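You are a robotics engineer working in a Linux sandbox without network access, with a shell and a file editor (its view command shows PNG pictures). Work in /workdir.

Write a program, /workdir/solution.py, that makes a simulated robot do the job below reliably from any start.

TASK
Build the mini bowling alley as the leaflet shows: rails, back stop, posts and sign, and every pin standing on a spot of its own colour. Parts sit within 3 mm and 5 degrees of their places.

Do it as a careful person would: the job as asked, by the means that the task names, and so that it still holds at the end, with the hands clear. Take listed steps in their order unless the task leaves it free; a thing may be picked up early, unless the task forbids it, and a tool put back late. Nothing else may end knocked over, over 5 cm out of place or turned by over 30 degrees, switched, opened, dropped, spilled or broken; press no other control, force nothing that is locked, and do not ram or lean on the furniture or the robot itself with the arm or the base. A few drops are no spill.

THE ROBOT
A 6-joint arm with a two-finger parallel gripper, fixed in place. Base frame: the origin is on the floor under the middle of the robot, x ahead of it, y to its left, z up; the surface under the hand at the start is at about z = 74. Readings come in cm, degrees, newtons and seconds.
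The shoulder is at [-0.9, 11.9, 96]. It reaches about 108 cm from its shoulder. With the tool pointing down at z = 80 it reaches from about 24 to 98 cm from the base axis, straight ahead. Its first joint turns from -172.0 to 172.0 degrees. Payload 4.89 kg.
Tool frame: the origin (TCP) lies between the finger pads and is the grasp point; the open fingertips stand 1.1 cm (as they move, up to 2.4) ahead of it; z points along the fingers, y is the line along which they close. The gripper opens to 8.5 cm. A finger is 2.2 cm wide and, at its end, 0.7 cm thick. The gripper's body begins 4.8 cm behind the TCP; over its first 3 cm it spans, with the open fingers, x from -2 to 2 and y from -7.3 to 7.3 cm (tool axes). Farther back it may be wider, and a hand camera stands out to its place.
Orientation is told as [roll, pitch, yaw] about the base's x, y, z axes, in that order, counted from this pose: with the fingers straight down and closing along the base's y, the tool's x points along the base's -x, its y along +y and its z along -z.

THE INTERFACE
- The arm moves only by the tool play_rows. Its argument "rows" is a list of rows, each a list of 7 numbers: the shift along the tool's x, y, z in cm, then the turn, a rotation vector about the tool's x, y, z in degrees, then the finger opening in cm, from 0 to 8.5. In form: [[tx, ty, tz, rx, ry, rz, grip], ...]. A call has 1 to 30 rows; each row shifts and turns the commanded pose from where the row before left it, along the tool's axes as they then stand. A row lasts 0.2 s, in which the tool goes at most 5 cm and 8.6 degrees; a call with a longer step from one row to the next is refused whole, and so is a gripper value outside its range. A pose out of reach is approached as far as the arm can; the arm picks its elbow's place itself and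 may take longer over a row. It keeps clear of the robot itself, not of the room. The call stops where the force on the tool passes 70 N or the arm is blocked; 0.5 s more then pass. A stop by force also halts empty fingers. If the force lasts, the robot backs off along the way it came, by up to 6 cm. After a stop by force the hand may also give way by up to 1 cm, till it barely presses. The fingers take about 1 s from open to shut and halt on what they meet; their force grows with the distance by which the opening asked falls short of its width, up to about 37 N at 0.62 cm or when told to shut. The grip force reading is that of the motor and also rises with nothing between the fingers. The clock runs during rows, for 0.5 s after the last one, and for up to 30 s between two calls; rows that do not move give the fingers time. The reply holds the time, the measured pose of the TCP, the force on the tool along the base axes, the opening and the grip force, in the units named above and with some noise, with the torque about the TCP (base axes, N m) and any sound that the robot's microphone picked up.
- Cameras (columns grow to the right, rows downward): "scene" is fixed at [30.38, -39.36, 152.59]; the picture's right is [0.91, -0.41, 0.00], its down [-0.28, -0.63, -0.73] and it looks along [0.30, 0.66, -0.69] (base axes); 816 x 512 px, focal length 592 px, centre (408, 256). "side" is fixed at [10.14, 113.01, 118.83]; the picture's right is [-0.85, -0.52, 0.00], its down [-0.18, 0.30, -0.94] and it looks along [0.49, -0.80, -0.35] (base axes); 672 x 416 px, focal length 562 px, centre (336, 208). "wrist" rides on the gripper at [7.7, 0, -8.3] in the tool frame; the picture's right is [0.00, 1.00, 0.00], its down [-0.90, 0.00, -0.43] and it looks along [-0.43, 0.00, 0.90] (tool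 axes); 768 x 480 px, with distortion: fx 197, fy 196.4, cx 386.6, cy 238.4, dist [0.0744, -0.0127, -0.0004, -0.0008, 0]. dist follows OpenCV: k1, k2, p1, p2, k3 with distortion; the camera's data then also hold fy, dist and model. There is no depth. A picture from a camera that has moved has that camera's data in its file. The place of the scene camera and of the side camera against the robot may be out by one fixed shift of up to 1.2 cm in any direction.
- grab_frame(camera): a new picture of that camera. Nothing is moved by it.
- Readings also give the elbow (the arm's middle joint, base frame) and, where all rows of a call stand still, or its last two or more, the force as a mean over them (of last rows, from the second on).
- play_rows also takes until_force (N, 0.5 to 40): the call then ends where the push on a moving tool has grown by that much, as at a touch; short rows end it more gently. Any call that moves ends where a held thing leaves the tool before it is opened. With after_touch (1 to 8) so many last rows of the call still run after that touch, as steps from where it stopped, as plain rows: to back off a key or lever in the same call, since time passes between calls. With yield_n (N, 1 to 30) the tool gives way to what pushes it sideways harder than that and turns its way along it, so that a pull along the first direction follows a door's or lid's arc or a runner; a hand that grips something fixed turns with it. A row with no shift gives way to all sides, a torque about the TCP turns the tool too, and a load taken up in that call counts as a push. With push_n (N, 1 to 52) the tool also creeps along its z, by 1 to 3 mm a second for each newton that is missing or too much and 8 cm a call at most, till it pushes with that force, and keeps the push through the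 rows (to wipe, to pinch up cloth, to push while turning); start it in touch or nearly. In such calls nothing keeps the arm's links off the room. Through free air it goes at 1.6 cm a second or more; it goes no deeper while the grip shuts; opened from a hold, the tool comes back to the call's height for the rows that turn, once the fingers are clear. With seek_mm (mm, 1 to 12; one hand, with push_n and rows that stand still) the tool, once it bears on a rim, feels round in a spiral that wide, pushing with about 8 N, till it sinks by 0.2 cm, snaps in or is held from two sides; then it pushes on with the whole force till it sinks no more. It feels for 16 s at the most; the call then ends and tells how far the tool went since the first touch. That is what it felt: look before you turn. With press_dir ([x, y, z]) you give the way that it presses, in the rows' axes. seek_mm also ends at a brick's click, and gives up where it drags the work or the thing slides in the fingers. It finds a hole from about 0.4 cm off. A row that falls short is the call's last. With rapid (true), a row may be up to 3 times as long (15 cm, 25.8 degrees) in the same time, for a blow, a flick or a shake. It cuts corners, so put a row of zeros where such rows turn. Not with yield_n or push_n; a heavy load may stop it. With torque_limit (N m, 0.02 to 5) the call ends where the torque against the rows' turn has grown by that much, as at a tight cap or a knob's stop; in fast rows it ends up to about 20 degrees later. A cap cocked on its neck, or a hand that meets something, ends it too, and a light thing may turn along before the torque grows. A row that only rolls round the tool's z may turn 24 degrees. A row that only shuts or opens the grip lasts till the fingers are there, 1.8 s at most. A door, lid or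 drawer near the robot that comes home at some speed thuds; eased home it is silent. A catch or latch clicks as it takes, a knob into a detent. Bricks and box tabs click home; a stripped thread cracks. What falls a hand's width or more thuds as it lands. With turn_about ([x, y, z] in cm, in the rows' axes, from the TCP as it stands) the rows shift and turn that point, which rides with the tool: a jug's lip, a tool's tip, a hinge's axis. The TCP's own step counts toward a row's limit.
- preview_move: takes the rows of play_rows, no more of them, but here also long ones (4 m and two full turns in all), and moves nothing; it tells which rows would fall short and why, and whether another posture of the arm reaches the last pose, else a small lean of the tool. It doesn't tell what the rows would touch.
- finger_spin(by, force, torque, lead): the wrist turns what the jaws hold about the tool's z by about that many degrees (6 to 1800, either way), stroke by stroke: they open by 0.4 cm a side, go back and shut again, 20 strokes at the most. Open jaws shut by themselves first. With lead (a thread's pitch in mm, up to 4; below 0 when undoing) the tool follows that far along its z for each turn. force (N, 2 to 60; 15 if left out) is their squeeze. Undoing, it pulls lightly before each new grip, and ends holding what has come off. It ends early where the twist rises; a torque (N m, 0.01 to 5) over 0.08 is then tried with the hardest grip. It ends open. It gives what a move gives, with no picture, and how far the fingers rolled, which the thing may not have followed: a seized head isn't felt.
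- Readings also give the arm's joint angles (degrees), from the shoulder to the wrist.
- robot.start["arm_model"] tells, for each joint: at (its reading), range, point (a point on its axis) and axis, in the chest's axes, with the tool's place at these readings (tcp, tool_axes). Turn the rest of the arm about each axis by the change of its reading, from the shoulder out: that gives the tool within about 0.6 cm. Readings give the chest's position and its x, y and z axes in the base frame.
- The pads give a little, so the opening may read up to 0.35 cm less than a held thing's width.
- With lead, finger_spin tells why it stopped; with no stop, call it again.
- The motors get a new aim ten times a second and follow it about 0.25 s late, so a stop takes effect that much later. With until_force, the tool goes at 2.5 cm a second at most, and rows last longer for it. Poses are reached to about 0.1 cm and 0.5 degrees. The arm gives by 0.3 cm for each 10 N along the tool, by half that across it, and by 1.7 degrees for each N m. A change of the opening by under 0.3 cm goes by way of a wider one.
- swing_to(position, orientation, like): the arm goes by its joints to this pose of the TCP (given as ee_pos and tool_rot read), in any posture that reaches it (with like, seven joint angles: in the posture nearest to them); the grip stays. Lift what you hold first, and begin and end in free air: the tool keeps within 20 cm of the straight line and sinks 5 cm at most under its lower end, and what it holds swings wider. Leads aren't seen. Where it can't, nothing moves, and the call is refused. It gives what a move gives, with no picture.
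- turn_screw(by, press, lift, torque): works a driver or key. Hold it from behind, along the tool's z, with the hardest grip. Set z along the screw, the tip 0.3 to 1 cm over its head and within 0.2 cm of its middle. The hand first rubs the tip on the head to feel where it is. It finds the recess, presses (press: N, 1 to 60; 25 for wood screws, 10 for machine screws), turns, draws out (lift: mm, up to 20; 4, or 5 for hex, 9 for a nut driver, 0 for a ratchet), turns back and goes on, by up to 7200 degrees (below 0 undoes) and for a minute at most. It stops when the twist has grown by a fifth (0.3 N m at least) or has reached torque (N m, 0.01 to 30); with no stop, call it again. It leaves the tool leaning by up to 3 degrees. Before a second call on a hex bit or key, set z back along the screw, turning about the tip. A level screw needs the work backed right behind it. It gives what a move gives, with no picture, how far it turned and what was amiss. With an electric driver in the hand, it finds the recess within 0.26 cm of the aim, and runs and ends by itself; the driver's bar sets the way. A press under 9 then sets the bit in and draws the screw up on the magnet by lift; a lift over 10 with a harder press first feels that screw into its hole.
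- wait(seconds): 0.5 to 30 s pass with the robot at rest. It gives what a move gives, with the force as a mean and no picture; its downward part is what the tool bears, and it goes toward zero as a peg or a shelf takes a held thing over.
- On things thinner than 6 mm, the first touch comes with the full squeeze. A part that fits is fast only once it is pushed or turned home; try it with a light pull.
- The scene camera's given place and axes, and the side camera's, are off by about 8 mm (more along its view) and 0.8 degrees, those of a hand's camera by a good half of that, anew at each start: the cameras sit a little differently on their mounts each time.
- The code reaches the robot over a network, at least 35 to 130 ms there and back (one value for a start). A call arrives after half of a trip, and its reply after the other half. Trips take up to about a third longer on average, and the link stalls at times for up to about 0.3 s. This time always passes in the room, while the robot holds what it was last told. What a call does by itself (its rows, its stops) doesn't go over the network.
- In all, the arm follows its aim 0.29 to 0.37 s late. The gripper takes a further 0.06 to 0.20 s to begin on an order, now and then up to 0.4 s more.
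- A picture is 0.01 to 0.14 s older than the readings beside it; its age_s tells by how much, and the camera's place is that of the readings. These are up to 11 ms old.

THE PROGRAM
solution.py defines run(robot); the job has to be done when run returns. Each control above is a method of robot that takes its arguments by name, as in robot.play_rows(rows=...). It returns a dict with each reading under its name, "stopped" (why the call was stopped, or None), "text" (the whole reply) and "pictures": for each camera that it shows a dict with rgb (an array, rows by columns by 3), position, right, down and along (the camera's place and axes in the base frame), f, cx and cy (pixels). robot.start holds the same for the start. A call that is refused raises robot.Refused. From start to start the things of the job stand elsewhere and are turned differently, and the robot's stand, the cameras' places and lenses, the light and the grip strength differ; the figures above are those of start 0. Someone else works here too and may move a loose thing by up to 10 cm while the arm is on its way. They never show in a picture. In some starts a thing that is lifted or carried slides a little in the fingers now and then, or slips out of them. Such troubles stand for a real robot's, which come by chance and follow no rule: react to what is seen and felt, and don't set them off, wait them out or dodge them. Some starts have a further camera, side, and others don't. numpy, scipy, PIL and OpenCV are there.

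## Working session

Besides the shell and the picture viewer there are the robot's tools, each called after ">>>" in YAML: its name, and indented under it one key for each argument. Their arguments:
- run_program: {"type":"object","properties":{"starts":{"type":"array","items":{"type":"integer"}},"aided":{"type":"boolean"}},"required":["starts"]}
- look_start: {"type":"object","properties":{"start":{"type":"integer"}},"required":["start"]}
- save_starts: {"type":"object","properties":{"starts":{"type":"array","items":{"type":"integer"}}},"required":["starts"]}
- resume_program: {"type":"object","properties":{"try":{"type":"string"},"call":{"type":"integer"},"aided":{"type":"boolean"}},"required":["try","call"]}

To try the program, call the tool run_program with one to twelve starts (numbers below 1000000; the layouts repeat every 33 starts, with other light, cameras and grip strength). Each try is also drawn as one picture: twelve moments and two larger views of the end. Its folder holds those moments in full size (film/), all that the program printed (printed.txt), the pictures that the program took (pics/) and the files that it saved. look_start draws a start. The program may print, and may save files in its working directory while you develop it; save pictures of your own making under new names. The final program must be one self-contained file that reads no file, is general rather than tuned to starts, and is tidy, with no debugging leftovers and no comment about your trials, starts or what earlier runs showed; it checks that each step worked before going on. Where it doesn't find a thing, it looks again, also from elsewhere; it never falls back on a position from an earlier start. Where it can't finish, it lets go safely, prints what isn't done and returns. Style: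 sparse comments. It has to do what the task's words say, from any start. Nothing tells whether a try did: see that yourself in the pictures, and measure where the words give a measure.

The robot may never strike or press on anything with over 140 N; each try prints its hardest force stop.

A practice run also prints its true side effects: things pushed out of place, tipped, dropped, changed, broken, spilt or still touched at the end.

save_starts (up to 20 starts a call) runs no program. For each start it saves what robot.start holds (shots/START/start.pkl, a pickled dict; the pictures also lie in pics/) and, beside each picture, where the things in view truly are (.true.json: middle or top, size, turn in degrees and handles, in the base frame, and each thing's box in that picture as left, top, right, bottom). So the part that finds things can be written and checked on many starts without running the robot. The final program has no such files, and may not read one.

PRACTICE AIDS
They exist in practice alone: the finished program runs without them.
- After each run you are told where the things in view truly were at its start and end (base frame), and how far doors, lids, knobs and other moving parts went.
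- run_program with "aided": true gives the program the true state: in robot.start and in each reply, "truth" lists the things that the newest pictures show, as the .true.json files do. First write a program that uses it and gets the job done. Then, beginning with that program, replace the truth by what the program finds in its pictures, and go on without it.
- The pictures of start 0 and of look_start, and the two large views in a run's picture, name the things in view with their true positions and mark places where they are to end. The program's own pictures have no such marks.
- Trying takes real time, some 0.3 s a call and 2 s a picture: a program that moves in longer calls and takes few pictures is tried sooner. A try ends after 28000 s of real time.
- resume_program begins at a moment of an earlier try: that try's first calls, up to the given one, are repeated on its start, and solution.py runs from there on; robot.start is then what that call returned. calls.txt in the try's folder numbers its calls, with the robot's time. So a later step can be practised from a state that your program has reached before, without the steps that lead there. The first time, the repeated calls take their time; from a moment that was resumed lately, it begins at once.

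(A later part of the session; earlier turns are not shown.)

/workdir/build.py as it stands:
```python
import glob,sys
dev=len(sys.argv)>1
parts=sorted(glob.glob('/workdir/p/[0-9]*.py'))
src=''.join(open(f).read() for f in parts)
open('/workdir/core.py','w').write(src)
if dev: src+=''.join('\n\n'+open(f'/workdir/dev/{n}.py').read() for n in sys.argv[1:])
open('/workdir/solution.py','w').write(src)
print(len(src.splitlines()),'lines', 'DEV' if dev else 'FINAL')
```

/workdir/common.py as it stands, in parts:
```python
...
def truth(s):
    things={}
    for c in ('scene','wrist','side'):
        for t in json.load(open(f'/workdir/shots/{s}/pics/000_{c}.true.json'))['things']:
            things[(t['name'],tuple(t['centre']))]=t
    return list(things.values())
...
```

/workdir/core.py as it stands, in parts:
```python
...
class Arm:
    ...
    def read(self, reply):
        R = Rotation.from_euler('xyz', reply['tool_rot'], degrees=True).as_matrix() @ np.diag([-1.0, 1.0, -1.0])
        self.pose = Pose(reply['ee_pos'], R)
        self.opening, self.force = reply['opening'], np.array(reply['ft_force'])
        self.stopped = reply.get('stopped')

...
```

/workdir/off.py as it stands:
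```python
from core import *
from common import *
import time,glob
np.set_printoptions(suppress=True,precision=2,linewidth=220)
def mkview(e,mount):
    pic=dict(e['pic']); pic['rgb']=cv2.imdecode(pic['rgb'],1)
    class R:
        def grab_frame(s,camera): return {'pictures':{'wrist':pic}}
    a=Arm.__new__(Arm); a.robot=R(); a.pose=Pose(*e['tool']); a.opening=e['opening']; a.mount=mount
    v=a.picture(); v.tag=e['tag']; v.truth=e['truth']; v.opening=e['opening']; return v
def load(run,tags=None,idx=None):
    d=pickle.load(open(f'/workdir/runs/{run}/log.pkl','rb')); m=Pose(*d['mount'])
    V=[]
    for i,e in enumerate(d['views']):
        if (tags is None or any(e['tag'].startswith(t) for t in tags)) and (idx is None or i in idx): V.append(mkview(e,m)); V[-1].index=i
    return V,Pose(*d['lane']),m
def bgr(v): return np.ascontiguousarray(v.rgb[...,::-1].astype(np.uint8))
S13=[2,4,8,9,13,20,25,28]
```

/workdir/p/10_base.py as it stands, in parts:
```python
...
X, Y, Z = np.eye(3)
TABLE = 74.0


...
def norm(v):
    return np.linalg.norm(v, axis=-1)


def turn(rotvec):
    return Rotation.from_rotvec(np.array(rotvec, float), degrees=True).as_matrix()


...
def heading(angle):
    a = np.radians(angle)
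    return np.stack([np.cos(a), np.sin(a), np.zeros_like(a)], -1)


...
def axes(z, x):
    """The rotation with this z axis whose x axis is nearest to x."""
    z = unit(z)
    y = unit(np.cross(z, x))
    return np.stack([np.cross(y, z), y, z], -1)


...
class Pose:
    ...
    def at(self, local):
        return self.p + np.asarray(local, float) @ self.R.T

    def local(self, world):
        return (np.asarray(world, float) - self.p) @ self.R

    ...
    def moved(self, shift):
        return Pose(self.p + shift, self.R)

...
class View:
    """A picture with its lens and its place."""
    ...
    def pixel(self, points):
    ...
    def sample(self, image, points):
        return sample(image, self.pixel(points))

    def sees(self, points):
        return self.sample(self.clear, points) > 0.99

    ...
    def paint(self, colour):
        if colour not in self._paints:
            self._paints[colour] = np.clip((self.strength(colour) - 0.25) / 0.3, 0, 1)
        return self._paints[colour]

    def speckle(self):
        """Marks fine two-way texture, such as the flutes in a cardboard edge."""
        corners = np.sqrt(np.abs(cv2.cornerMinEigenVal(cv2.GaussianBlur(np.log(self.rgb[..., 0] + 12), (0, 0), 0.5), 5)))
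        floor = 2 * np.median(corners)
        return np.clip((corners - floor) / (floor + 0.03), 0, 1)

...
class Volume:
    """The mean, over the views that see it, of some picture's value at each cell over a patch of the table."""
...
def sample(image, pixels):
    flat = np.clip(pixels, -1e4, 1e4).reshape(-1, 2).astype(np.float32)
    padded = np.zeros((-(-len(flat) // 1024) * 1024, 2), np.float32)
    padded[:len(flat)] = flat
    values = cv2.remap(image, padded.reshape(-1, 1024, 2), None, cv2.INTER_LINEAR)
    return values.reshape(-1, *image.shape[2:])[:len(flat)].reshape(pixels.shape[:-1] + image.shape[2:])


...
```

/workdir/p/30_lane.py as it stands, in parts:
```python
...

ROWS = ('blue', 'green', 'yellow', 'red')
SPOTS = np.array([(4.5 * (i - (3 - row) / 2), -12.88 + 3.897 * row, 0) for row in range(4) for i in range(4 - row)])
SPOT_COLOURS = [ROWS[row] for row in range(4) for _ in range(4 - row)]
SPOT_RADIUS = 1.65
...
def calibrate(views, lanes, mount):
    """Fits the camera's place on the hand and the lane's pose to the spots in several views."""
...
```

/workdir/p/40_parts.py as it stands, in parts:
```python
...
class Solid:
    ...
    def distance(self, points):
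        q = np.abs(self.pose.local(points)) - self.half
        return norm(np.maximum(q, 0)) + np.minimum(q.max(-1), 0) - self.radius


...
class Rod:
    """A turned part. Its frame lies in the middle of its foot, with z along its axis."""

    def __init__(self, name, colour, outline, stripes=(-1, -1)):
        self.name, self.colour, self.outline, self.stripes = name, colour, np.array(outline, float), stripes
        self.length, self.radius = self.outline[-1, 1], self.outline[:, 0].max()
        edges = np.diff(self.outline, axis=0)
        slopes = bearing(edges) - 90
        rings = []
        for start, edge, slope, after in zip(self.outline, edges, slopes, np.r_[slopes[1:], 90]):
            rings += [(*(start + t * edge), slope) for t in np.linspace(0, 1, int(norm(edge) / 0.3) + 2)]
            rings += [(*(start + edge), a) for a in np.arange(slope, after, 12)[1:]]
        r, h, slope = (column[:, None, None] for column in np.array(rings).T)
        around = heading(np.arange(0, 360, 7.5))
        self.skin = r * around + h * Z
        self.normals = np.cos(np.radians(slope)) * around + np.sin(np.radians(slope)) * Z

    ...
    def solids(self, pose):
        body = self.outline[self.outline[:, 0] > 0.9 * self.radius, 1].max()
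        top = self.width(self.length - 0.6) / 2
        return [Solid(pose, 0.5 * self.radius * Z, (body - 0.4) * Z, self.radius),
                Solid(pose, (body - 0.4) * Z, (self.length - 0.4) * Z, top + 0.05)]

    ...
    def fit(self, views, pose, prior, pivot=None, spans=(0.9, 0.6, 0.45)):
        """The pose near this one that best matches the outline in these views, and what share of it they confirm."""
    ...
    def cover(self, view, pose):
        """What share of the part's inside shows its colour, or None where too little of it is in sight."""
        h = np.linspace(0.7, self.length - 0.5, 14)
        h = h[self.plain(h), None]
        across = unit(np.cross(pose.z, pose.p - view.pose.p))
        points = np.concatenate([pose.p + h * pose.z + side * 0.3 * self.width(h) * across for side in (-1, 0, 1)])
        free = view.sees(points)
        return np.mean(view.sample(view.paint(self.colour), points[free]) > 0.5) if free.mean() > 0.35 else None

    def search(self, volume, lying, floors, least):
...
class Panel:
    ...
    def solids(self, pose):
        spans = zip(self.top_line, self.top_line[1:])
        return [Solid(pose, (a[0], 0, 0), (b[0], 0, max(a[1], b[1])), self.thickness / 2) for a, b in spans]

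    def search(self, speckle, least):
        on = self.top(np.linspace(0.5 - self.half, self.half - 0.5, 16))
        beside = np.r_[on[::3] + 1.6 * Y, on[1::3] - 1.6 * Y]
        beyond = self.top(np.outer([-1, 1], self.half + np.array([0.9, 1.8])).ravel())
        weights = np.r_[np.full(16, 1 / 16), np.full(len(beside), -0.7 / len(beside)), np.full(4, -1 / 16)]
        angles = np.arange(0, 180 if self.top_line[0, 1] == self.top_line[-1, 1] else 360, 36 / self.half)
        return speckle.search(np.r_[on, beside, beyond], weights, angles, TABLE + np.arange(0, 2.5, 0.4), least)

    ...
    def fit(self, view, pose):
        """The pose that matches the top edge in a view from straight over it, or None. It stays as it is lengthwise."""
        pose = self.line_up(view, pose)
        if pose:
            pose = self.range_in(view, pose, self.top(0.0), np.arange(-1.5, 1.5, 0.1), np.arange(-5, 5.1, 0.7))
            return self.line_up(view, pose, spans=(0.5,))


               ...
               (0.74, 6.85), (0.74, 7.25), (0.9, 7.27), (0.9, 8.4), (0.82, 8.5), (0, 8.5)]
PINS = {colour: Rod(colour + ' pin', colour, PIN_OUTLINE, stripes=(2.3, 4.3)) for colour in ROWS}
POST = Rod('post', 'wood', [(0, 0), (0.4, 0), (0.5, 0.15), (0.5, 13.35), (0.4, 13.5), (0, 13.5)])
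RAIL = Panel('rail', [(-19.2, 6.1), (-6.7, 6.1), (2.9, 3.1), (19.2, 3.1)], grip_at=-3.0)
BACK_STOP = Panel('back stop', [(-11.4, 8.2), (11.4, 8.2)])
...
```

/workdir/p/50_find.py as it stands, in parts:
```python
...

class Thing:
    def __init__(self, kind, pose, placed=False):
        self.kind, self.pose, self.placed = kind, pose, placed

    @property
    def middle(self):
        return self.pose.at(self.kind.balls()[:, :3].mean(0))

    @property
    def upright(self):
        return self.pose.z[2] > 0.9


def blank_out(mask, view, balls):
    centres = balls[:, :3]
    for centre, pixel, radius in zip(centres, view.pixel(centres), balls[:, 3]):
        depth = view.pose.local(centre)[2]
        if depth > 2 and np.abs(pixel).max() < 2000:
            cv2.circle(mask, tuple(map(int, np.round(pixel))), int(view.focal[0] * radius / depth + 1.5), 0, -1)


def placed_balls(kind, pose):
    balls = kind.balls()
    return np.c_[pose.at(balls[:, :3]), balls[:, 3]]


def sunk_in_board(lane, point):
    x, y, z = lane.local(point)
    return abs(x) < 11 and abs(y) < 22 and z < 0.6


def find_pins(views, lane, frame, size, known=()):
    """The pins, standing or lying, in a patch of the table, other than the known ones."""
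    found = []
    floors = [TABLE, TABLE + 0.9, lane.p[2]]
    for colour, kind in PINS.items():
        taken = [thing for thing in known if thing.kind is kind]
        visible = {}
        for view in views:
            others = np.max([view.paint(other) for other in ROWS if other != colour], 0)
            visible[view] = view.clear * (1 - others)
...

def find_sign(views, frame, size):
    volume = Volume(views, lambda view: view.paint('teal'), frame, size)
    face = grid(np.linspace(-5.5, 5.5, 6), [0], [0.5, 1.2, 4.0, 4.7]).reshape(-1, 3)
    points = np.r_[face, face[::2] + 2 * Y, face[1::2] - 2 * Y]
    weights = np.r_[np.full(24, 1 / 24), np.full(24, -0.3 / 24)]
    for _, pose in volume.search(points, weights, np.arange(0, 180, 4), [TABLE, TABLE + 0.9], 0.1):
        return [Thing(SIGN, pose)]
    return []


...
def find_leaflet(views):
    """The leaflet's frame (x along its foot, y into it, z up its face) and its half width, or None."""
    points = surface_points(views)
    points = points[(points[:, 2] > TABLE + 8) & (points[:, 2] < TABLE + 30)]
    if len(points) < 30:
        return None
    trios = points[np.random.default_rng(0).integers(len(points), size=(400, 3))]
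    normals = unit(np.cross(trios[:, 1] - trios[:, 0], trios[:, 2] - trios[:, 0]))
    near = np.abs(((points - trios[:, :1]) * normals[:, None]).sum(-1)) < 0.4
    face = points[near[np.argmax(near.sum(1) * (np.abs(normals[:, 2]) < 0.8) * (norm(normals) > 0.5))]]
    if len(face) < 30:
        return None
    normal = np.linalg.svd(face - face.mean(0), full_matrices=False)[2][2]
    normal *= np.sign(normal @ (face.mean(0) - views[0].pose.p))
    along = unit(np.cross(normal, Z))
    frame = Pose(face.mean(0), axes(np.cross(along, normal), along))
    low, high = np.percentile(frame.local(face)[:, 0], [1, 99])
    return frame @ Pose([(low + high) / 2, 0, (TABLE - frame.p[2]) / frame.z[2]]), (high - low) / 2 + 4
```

View /workdir/v/a.png

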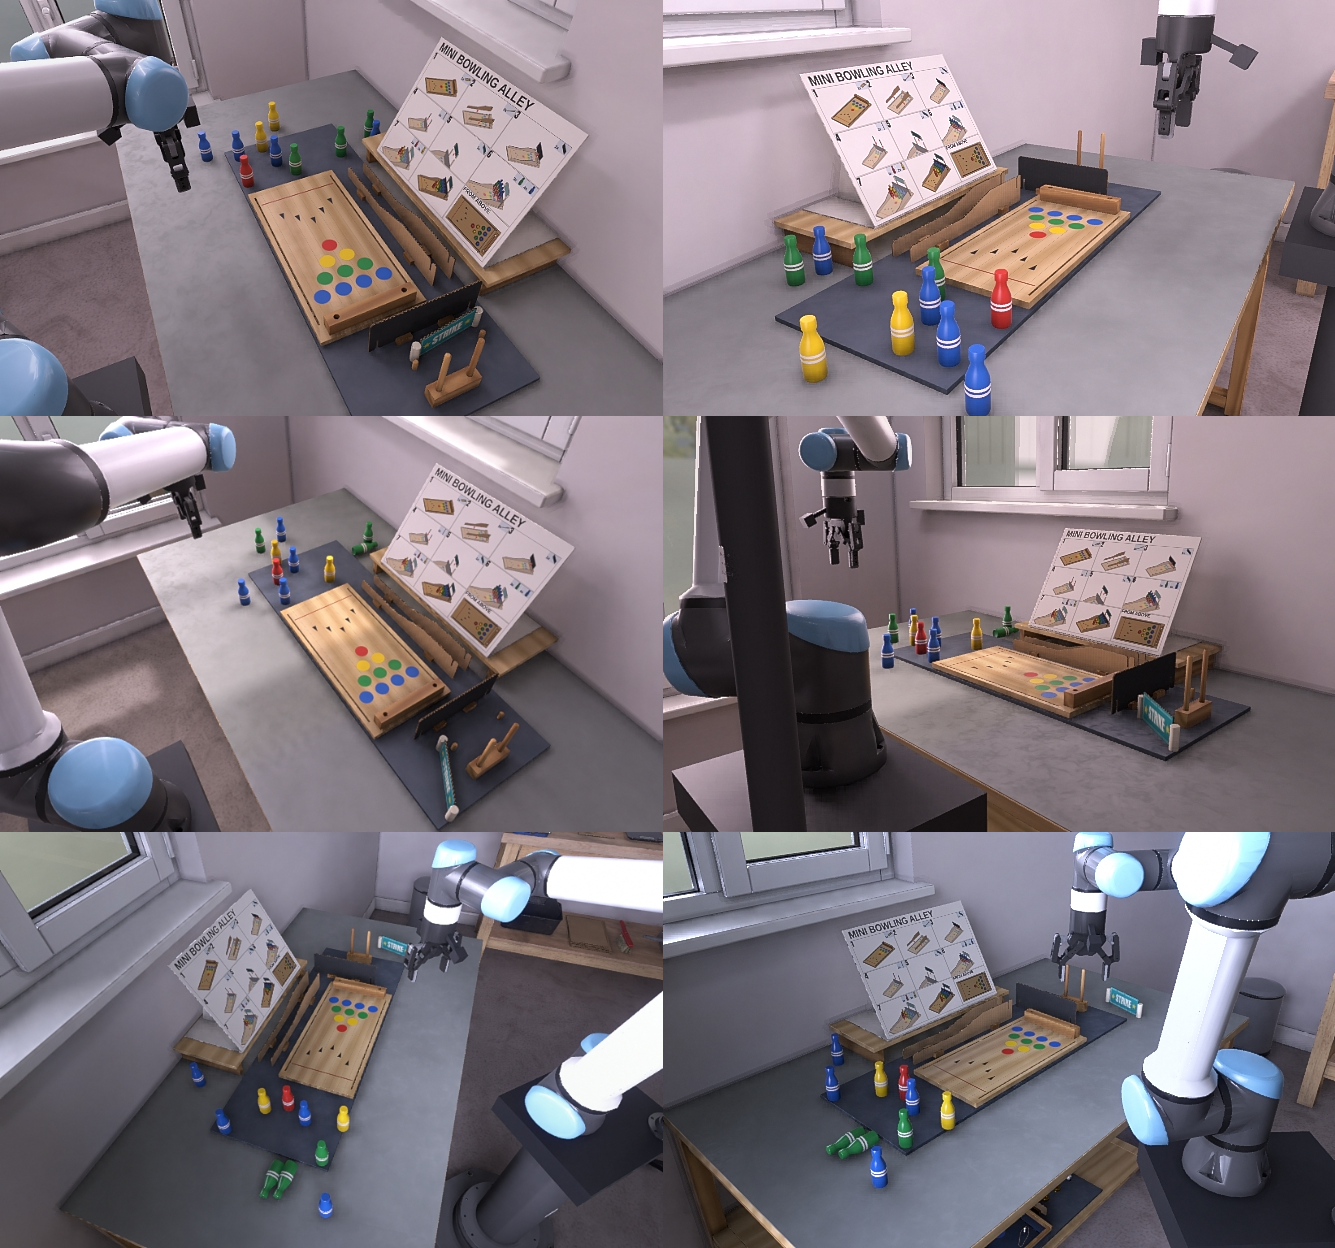

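```bash
cd /workdir
python - <<'E'
s=open('p/10_base.py').read()
s=s.replace('''    def speckle(self):''','''    def open_to(self, colour):
        """Where neither the hand nor paint of another colour may hide a thing of this colour."""
        return self.clear * (1 - np.max([self.paint(other) for other in ROWS if other != colour], 0))

    def speckle(self):''')
s=s.replace("TABLE = 74.0\n","TABLE, MAT = 74.0, 74.9\nROWS = ('blue', 'green', 'yellow', 'red')\n")
open('p/10_base.py','w').write(s)
s=open('p/30_lane.py').read()
s=s.replace("ROWS = ('blue', 'green', 'yellow', 'red')\n","")
open('p/30_lane.py','w').write(s)
s=open('p/40_parts.py').read()
s=s.replace("free = view.sees(points)\n","free = view.sample(view.open_to(self.colour), points) > 0.7\n")
s=s.replace("def __init__(self, name, colour, outline, stripes=(-1, -1)):\n        self.name, self.colour, self.outline, self.stripes = name, colour, np.array(outline, float), stripes\n",
"def __init__(self, name, colour, outline, grip_at, stripes=(-1, -1)):\n        self.name, self.colour, self.grip_at, self.stripes = name, colour, grip_at, stripes\n        self.outline = np.array(outline, float)\n")
s=s.replace("PIN_OUTLINE, stripes","PIN_OUTLINE, grip_at=7.9, stripes").replace("(0.4, 13.5), (0, 13.5)])","(0.4, 13.5), (0, 13.5)], grip_at=10.8)")
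s=s.replace("grip_at=-3.0","grip_at=-5.0")
open('p/40_parts.py','w').write(s)
s=open('p/50_find.py').read()
a=s.index("class Thing:"); b=s.index("def find_sign(")
s=s[:a]+'''class Thing:
    def __init__(self, kind, pose):
        self.kind, self.pose, self.place = kind, pose, None

    @property
    def balls(self):
        balls = self.kind.balls()
        return np.c_[self.pose.at(balls[:, :3]), balls[:, 3]]

    @property
    def middle(self):
        return self.balls[:, :3].mean(0)

    @property
    def upright(self):
        return self.pose.z[2] > 0.9

    @property
    def floor(self):
        return self.pose.p[2] if self.upright else self.pose.at(2 * Z)[2] - self.kind.radius

    def overlaps(self, other):
        return min(solid.distance(self.balls[:, :3]).min() for solid in other.kind.solids(other.pose)) < 0.2


def nearest_views(views, point, count=6):
    near = [view for view in views if view.sees(point) and norm(view.pose.p - point) < 50]
    return sorted(near, key=lambda view: norm(view.pose.p - point))[:count]


def fit_at_rest(views, thing, leeway=0.05):
    """A rod refitted as it stands or lies on its floor, and what share of its outline the views confirm."""
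    views = nearest_views(views, thing.middle)
    if not views:
        return thing.pose, 0.0
    if thing.upright:
        return thing.kind.fit(views, thing.pose, (2, 2, leeway, 5 * leeway, 5 * leeway))
    return thing.kind.fit(views, Pose(thing.pose.p, axes(thing.pose.z, Z)), (leeway, 2, 2, 20, 10 * leeway))


def has_gone(views, thing):
    covers = [thing.kind.cover(view, thing.pose) for view in nearest_views(views, thing.middle)]
    covers = [cover for cover in covers if cover is not None]
    return bool(covers) and np.percentile(covers, 70) < 0.45


def off_the_spots(view, lane, colour):
    weight = view.open_to(colour)
    for spot in lane.at(SPOTS[np.array(SPOT_COLOURS) == colour]):
        rim = spot + (SPOT_RADIUS + 0.1) * heading(np.arange(0, 360, 20))
        if view.pose.local(rim)[:, 2].min() > 2:
            cv2.fillConvexPoly(weight, np.round(view.pixel(rim)).astype(np.int32), 0)
    return weight


def search_rods(views, lane, frame, size, kind, count, others):
    """Up to `count` rods of a kind, standing or lying in a patch of the table, apart from these other things."""
    floors = [TABLE, MAT, lane.p[2]]
    volume = Volume(views, lambda view: view.paint(kind.colour), frame, size, lambda view: off_the_spots(view, lane, kind.colour))
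    guesses = kind.search(volume, False, floors, 0.4) + kind.search(volume, True, floors, 0.45)
    rivals = []
    for _, guess in sorted(guesses, key=lambda guess: -guess[0]):
        rough = Thing(kind, guess)
        if sum(support > 0.6 for support, _ in rivals) >= 4 * count \\
                or any(rough.overlaps(thing) for support, thing in rivals if support > 0.6):
            continue
        poses = [guess] if rough.upright else [guess, guess @ Pose(kind.length * Z, turn(180 * X))]
        for pose, floor in itertools.product(poses, floors):
            thing = Thing(kind, pose.moved((floor - rough.floor) * Z))
            if len(nearest_views(views, thing.middle)) > 1 and abs(floor - rough.floor) < 1.5:
                thing.pose, support = fit_at_rest(views, thing)
                rivals.append((support, thing))
    found = []
    for support, thing in sorted(rivals, key=lambda rival: -rival[0]):
        if len(found) < count and support > 0.36 and not has_gone(views, thing) \\
                and not any(thing.overlaps(other) for other in found + others):
            loose, better = fit_at_rest(views, thing, leeway=0.5)
            found.append(Thing(kind, loose if better > support + 0.08 else thing.pose))
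    return found


def update_pins(views, lane, frame, size, things):
    """The things, with their pins refitted, dropped where they have gone, and added to from a patch of the table."""
    sure, doubtful = [], []
    for thing in things:
        if thing.kind in PINS.values() and len(nearest_views(views, thing.middle)) > 1:
            pose, support = fit_at_rest(views, thing)
            if support < 0.4:
                doubtful += [] if has_gone(views, thing) else [thing]
                continue
            thing.pose = pose
        sure.append(thing)
    for colour, kind in PINS.items():
        lacking = SPOT_COLOURS.count(colour) - sum(thing.kind is kind for thing in sure)
        if lacking:
            found = search_rods(views, lane, frame, size, kind, lacking, sure)
            found += [thing for thing in doubtful if thing.kind is kind and not any(map(thing.overlaps, found))]
            sure += found[:lacking]
    return sure


def find_posts(views, lane, frame, size, count, others):
    volume = Volume(views, lambda view: view.paint('wood'), frame, size)
    found = []
    for _, pose in POST.search(volume, False, [MAT, lane.p[2]], 0.55):
        if len(found) < count and not any(map(Thing(POST, pose).overlaps, found + others)):
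            found.append(Thing(POST, pose))
    return found


def find_panels(speckle, kind, count, others):
    found = []
    for _, pose in itertools.islice(kind.search(speckle, 0.45), 8):
        thing = Thing(kind, pose)
        gaps = [solid.distance(thing.balls[:, :3]) for other in found + others for solid in other.kind.solids(other.pose)]
        if len(found) < count and (not gaps or np.mean(np.min(gaps, 0) < 1.5) < 0.4):
            found.append(thing)
    return found


'''+s[b:]
s=s.replace("(high - low) / 2 + 4","(high - low) / 2 + 2").replace("[TABLE, TABLE + 0.9], 0.1)","[TABLE, MAT], 0.1)")
open('p/50_find.py','w').write(s)
E
python build.py
cat > t10.py <<'E'
from off import *
for s in S13:
    V,lane,m=load(f'013_start{s}'); m,lane=calibrate(V,[lane]*len(V),m); V=V[7:]
    T=truth(s); t=time.time(); F=update_pins(V,lane,lane,(84,124),[]); t1=time.time()-t
    def err(th):
        c=th.pose.at(th.kind.length/2*Z); e=min([t for t in T if th.kind.name.split()[0] in t['name']],key=lambda t:norm(c-t['centre']))
        return '%s%s %.2f/%.1f'%(th.kind.name[0],'' if th.upright else 'L',norm((c-e['centre'])[:2]),c[2]-e['centre'][2])
    t=time.time(); sp=Volume(V,View.speckle,lane,(84,124)); R=find_panels(sp,RAIL,2,[]); R+=find_panels(sp,BACK_STOP,1,R); t2=time.time()-t
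    print(s,len(F),' '.join(map(err,F)),'%.1fs %.1fs'%(t1,t2),*[lane.local(r.pose.p) for r in R])
E
python t10.py
```

```text
936 lines FINAL
2 10 b 0.04/0.1 b 0.02/0.1 b 0.04/0.2 b 0.06/-0.1 g 0.04/0.2 g 0.03/0.2 g 0.02/0.2 y 0.06/0.2 y 0.01/0.2 r 0.03/0.2 11.8s 6.3s [18.8  -0.4  -1.15] [14.8   0.4  -1.55] [  7.2  -26.8   -1.55]
4 10 b 0.10/-0.0 b 0.07/0.1 b 0.03/0.1 b 0.08/0.1 g 0.05/0.1 gL 0.04/0.0 gL 0.05/0.0 y 0.01/0.1 y 0.08/0.1 r 0.08/0.1 13.3s 6.6s [18.8  -0.4  -1.16] [14.4  -0.4  -1.16] [  6.8  -26.8   -0.76]
8 10 b 0.04/0.0 b 0.03/0.1 b 0.03/0.0 b 0.02/0.1 gL 0.06/0.1 g 0.02/0.1 g 0.04/0.1 yL 0.05/-0.0 y 0.04/0.2 r 0.04/0.2 14.5s 6.7s [18.8  -0.4  -1.11] [14.4  -0.4  -1.11] [  7.2  -26.8   -1.51]
9 10 b 0.06/-0.0 b 0.06/0.1 b 0.06/0.1 bL 0.08/0.0 g 0.04/0.1 g 0.03/0.1 g 0.05/0.2 y 0.04/0.1 yL 0.06/0.0 r 0.07/0.2 14.8s 6.0s [18.8  -0.4  -1.12] [14.4  -0.4  -1.12] [  7.2  -26.8   -1.52]
13 10 b 0.04/0.0 b 0.08/0.1 b 0.06/0.1 b 0.12/0.1 g 0.02/0.0 gL 0.06/-0.1 g 0.07/-0.1 y 0.04/0.1 y 0.03/0.0 r 0.04/0.1 12.0s 5.2s [14.8  -0.4  -1.45] [18.8  -0.4  -1.05] [  7.6  -26.8   -0.65]
20 10 b 0.03/0.1 b 0.00/0.1 b 0.04/0.2 b 0.03/0.1 g 0.04/0.0 gL 0.07/-0.1 g 0.03/0.1 y 0.03/0.2 y 0.04/0.2 r 0.04/0.2 12.6s 5.3s [18.8  -0.4  -1.15] [14.4  -0.4  -1.15] [  7.2  -26.8   -1.55]
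25 10 b 0.05/0.0 b 0.06/0.0 bL 0.05/0.1 b 0.08/0.1 gL 0.02/-0.1 g 0.05/0.0 g 0.02/0.2 y 0.06/-0.0 y 0.05/0.1 r 0.05/0.2 11.9s 5.7s [18.8 -0.4 -1.1] [14.4 -0.4 -1.1] [  7.2 -26.8  -1.5]
28 10 b 0.09/0.1 b 0.05/0.0 b 0.10/-0.0 b 0.09/0.1 gL 0.07/-0.0 g 0.07/0.1 g 0.04/0.0 y 0.06/0.0 y 0.02/-0.1 r 0.04/0.0 12.0s 5.6s [14.4  -0.4  -1.06] [18.8  -0.4  -1.06] [  7.6  -26.8   -0.66]
```

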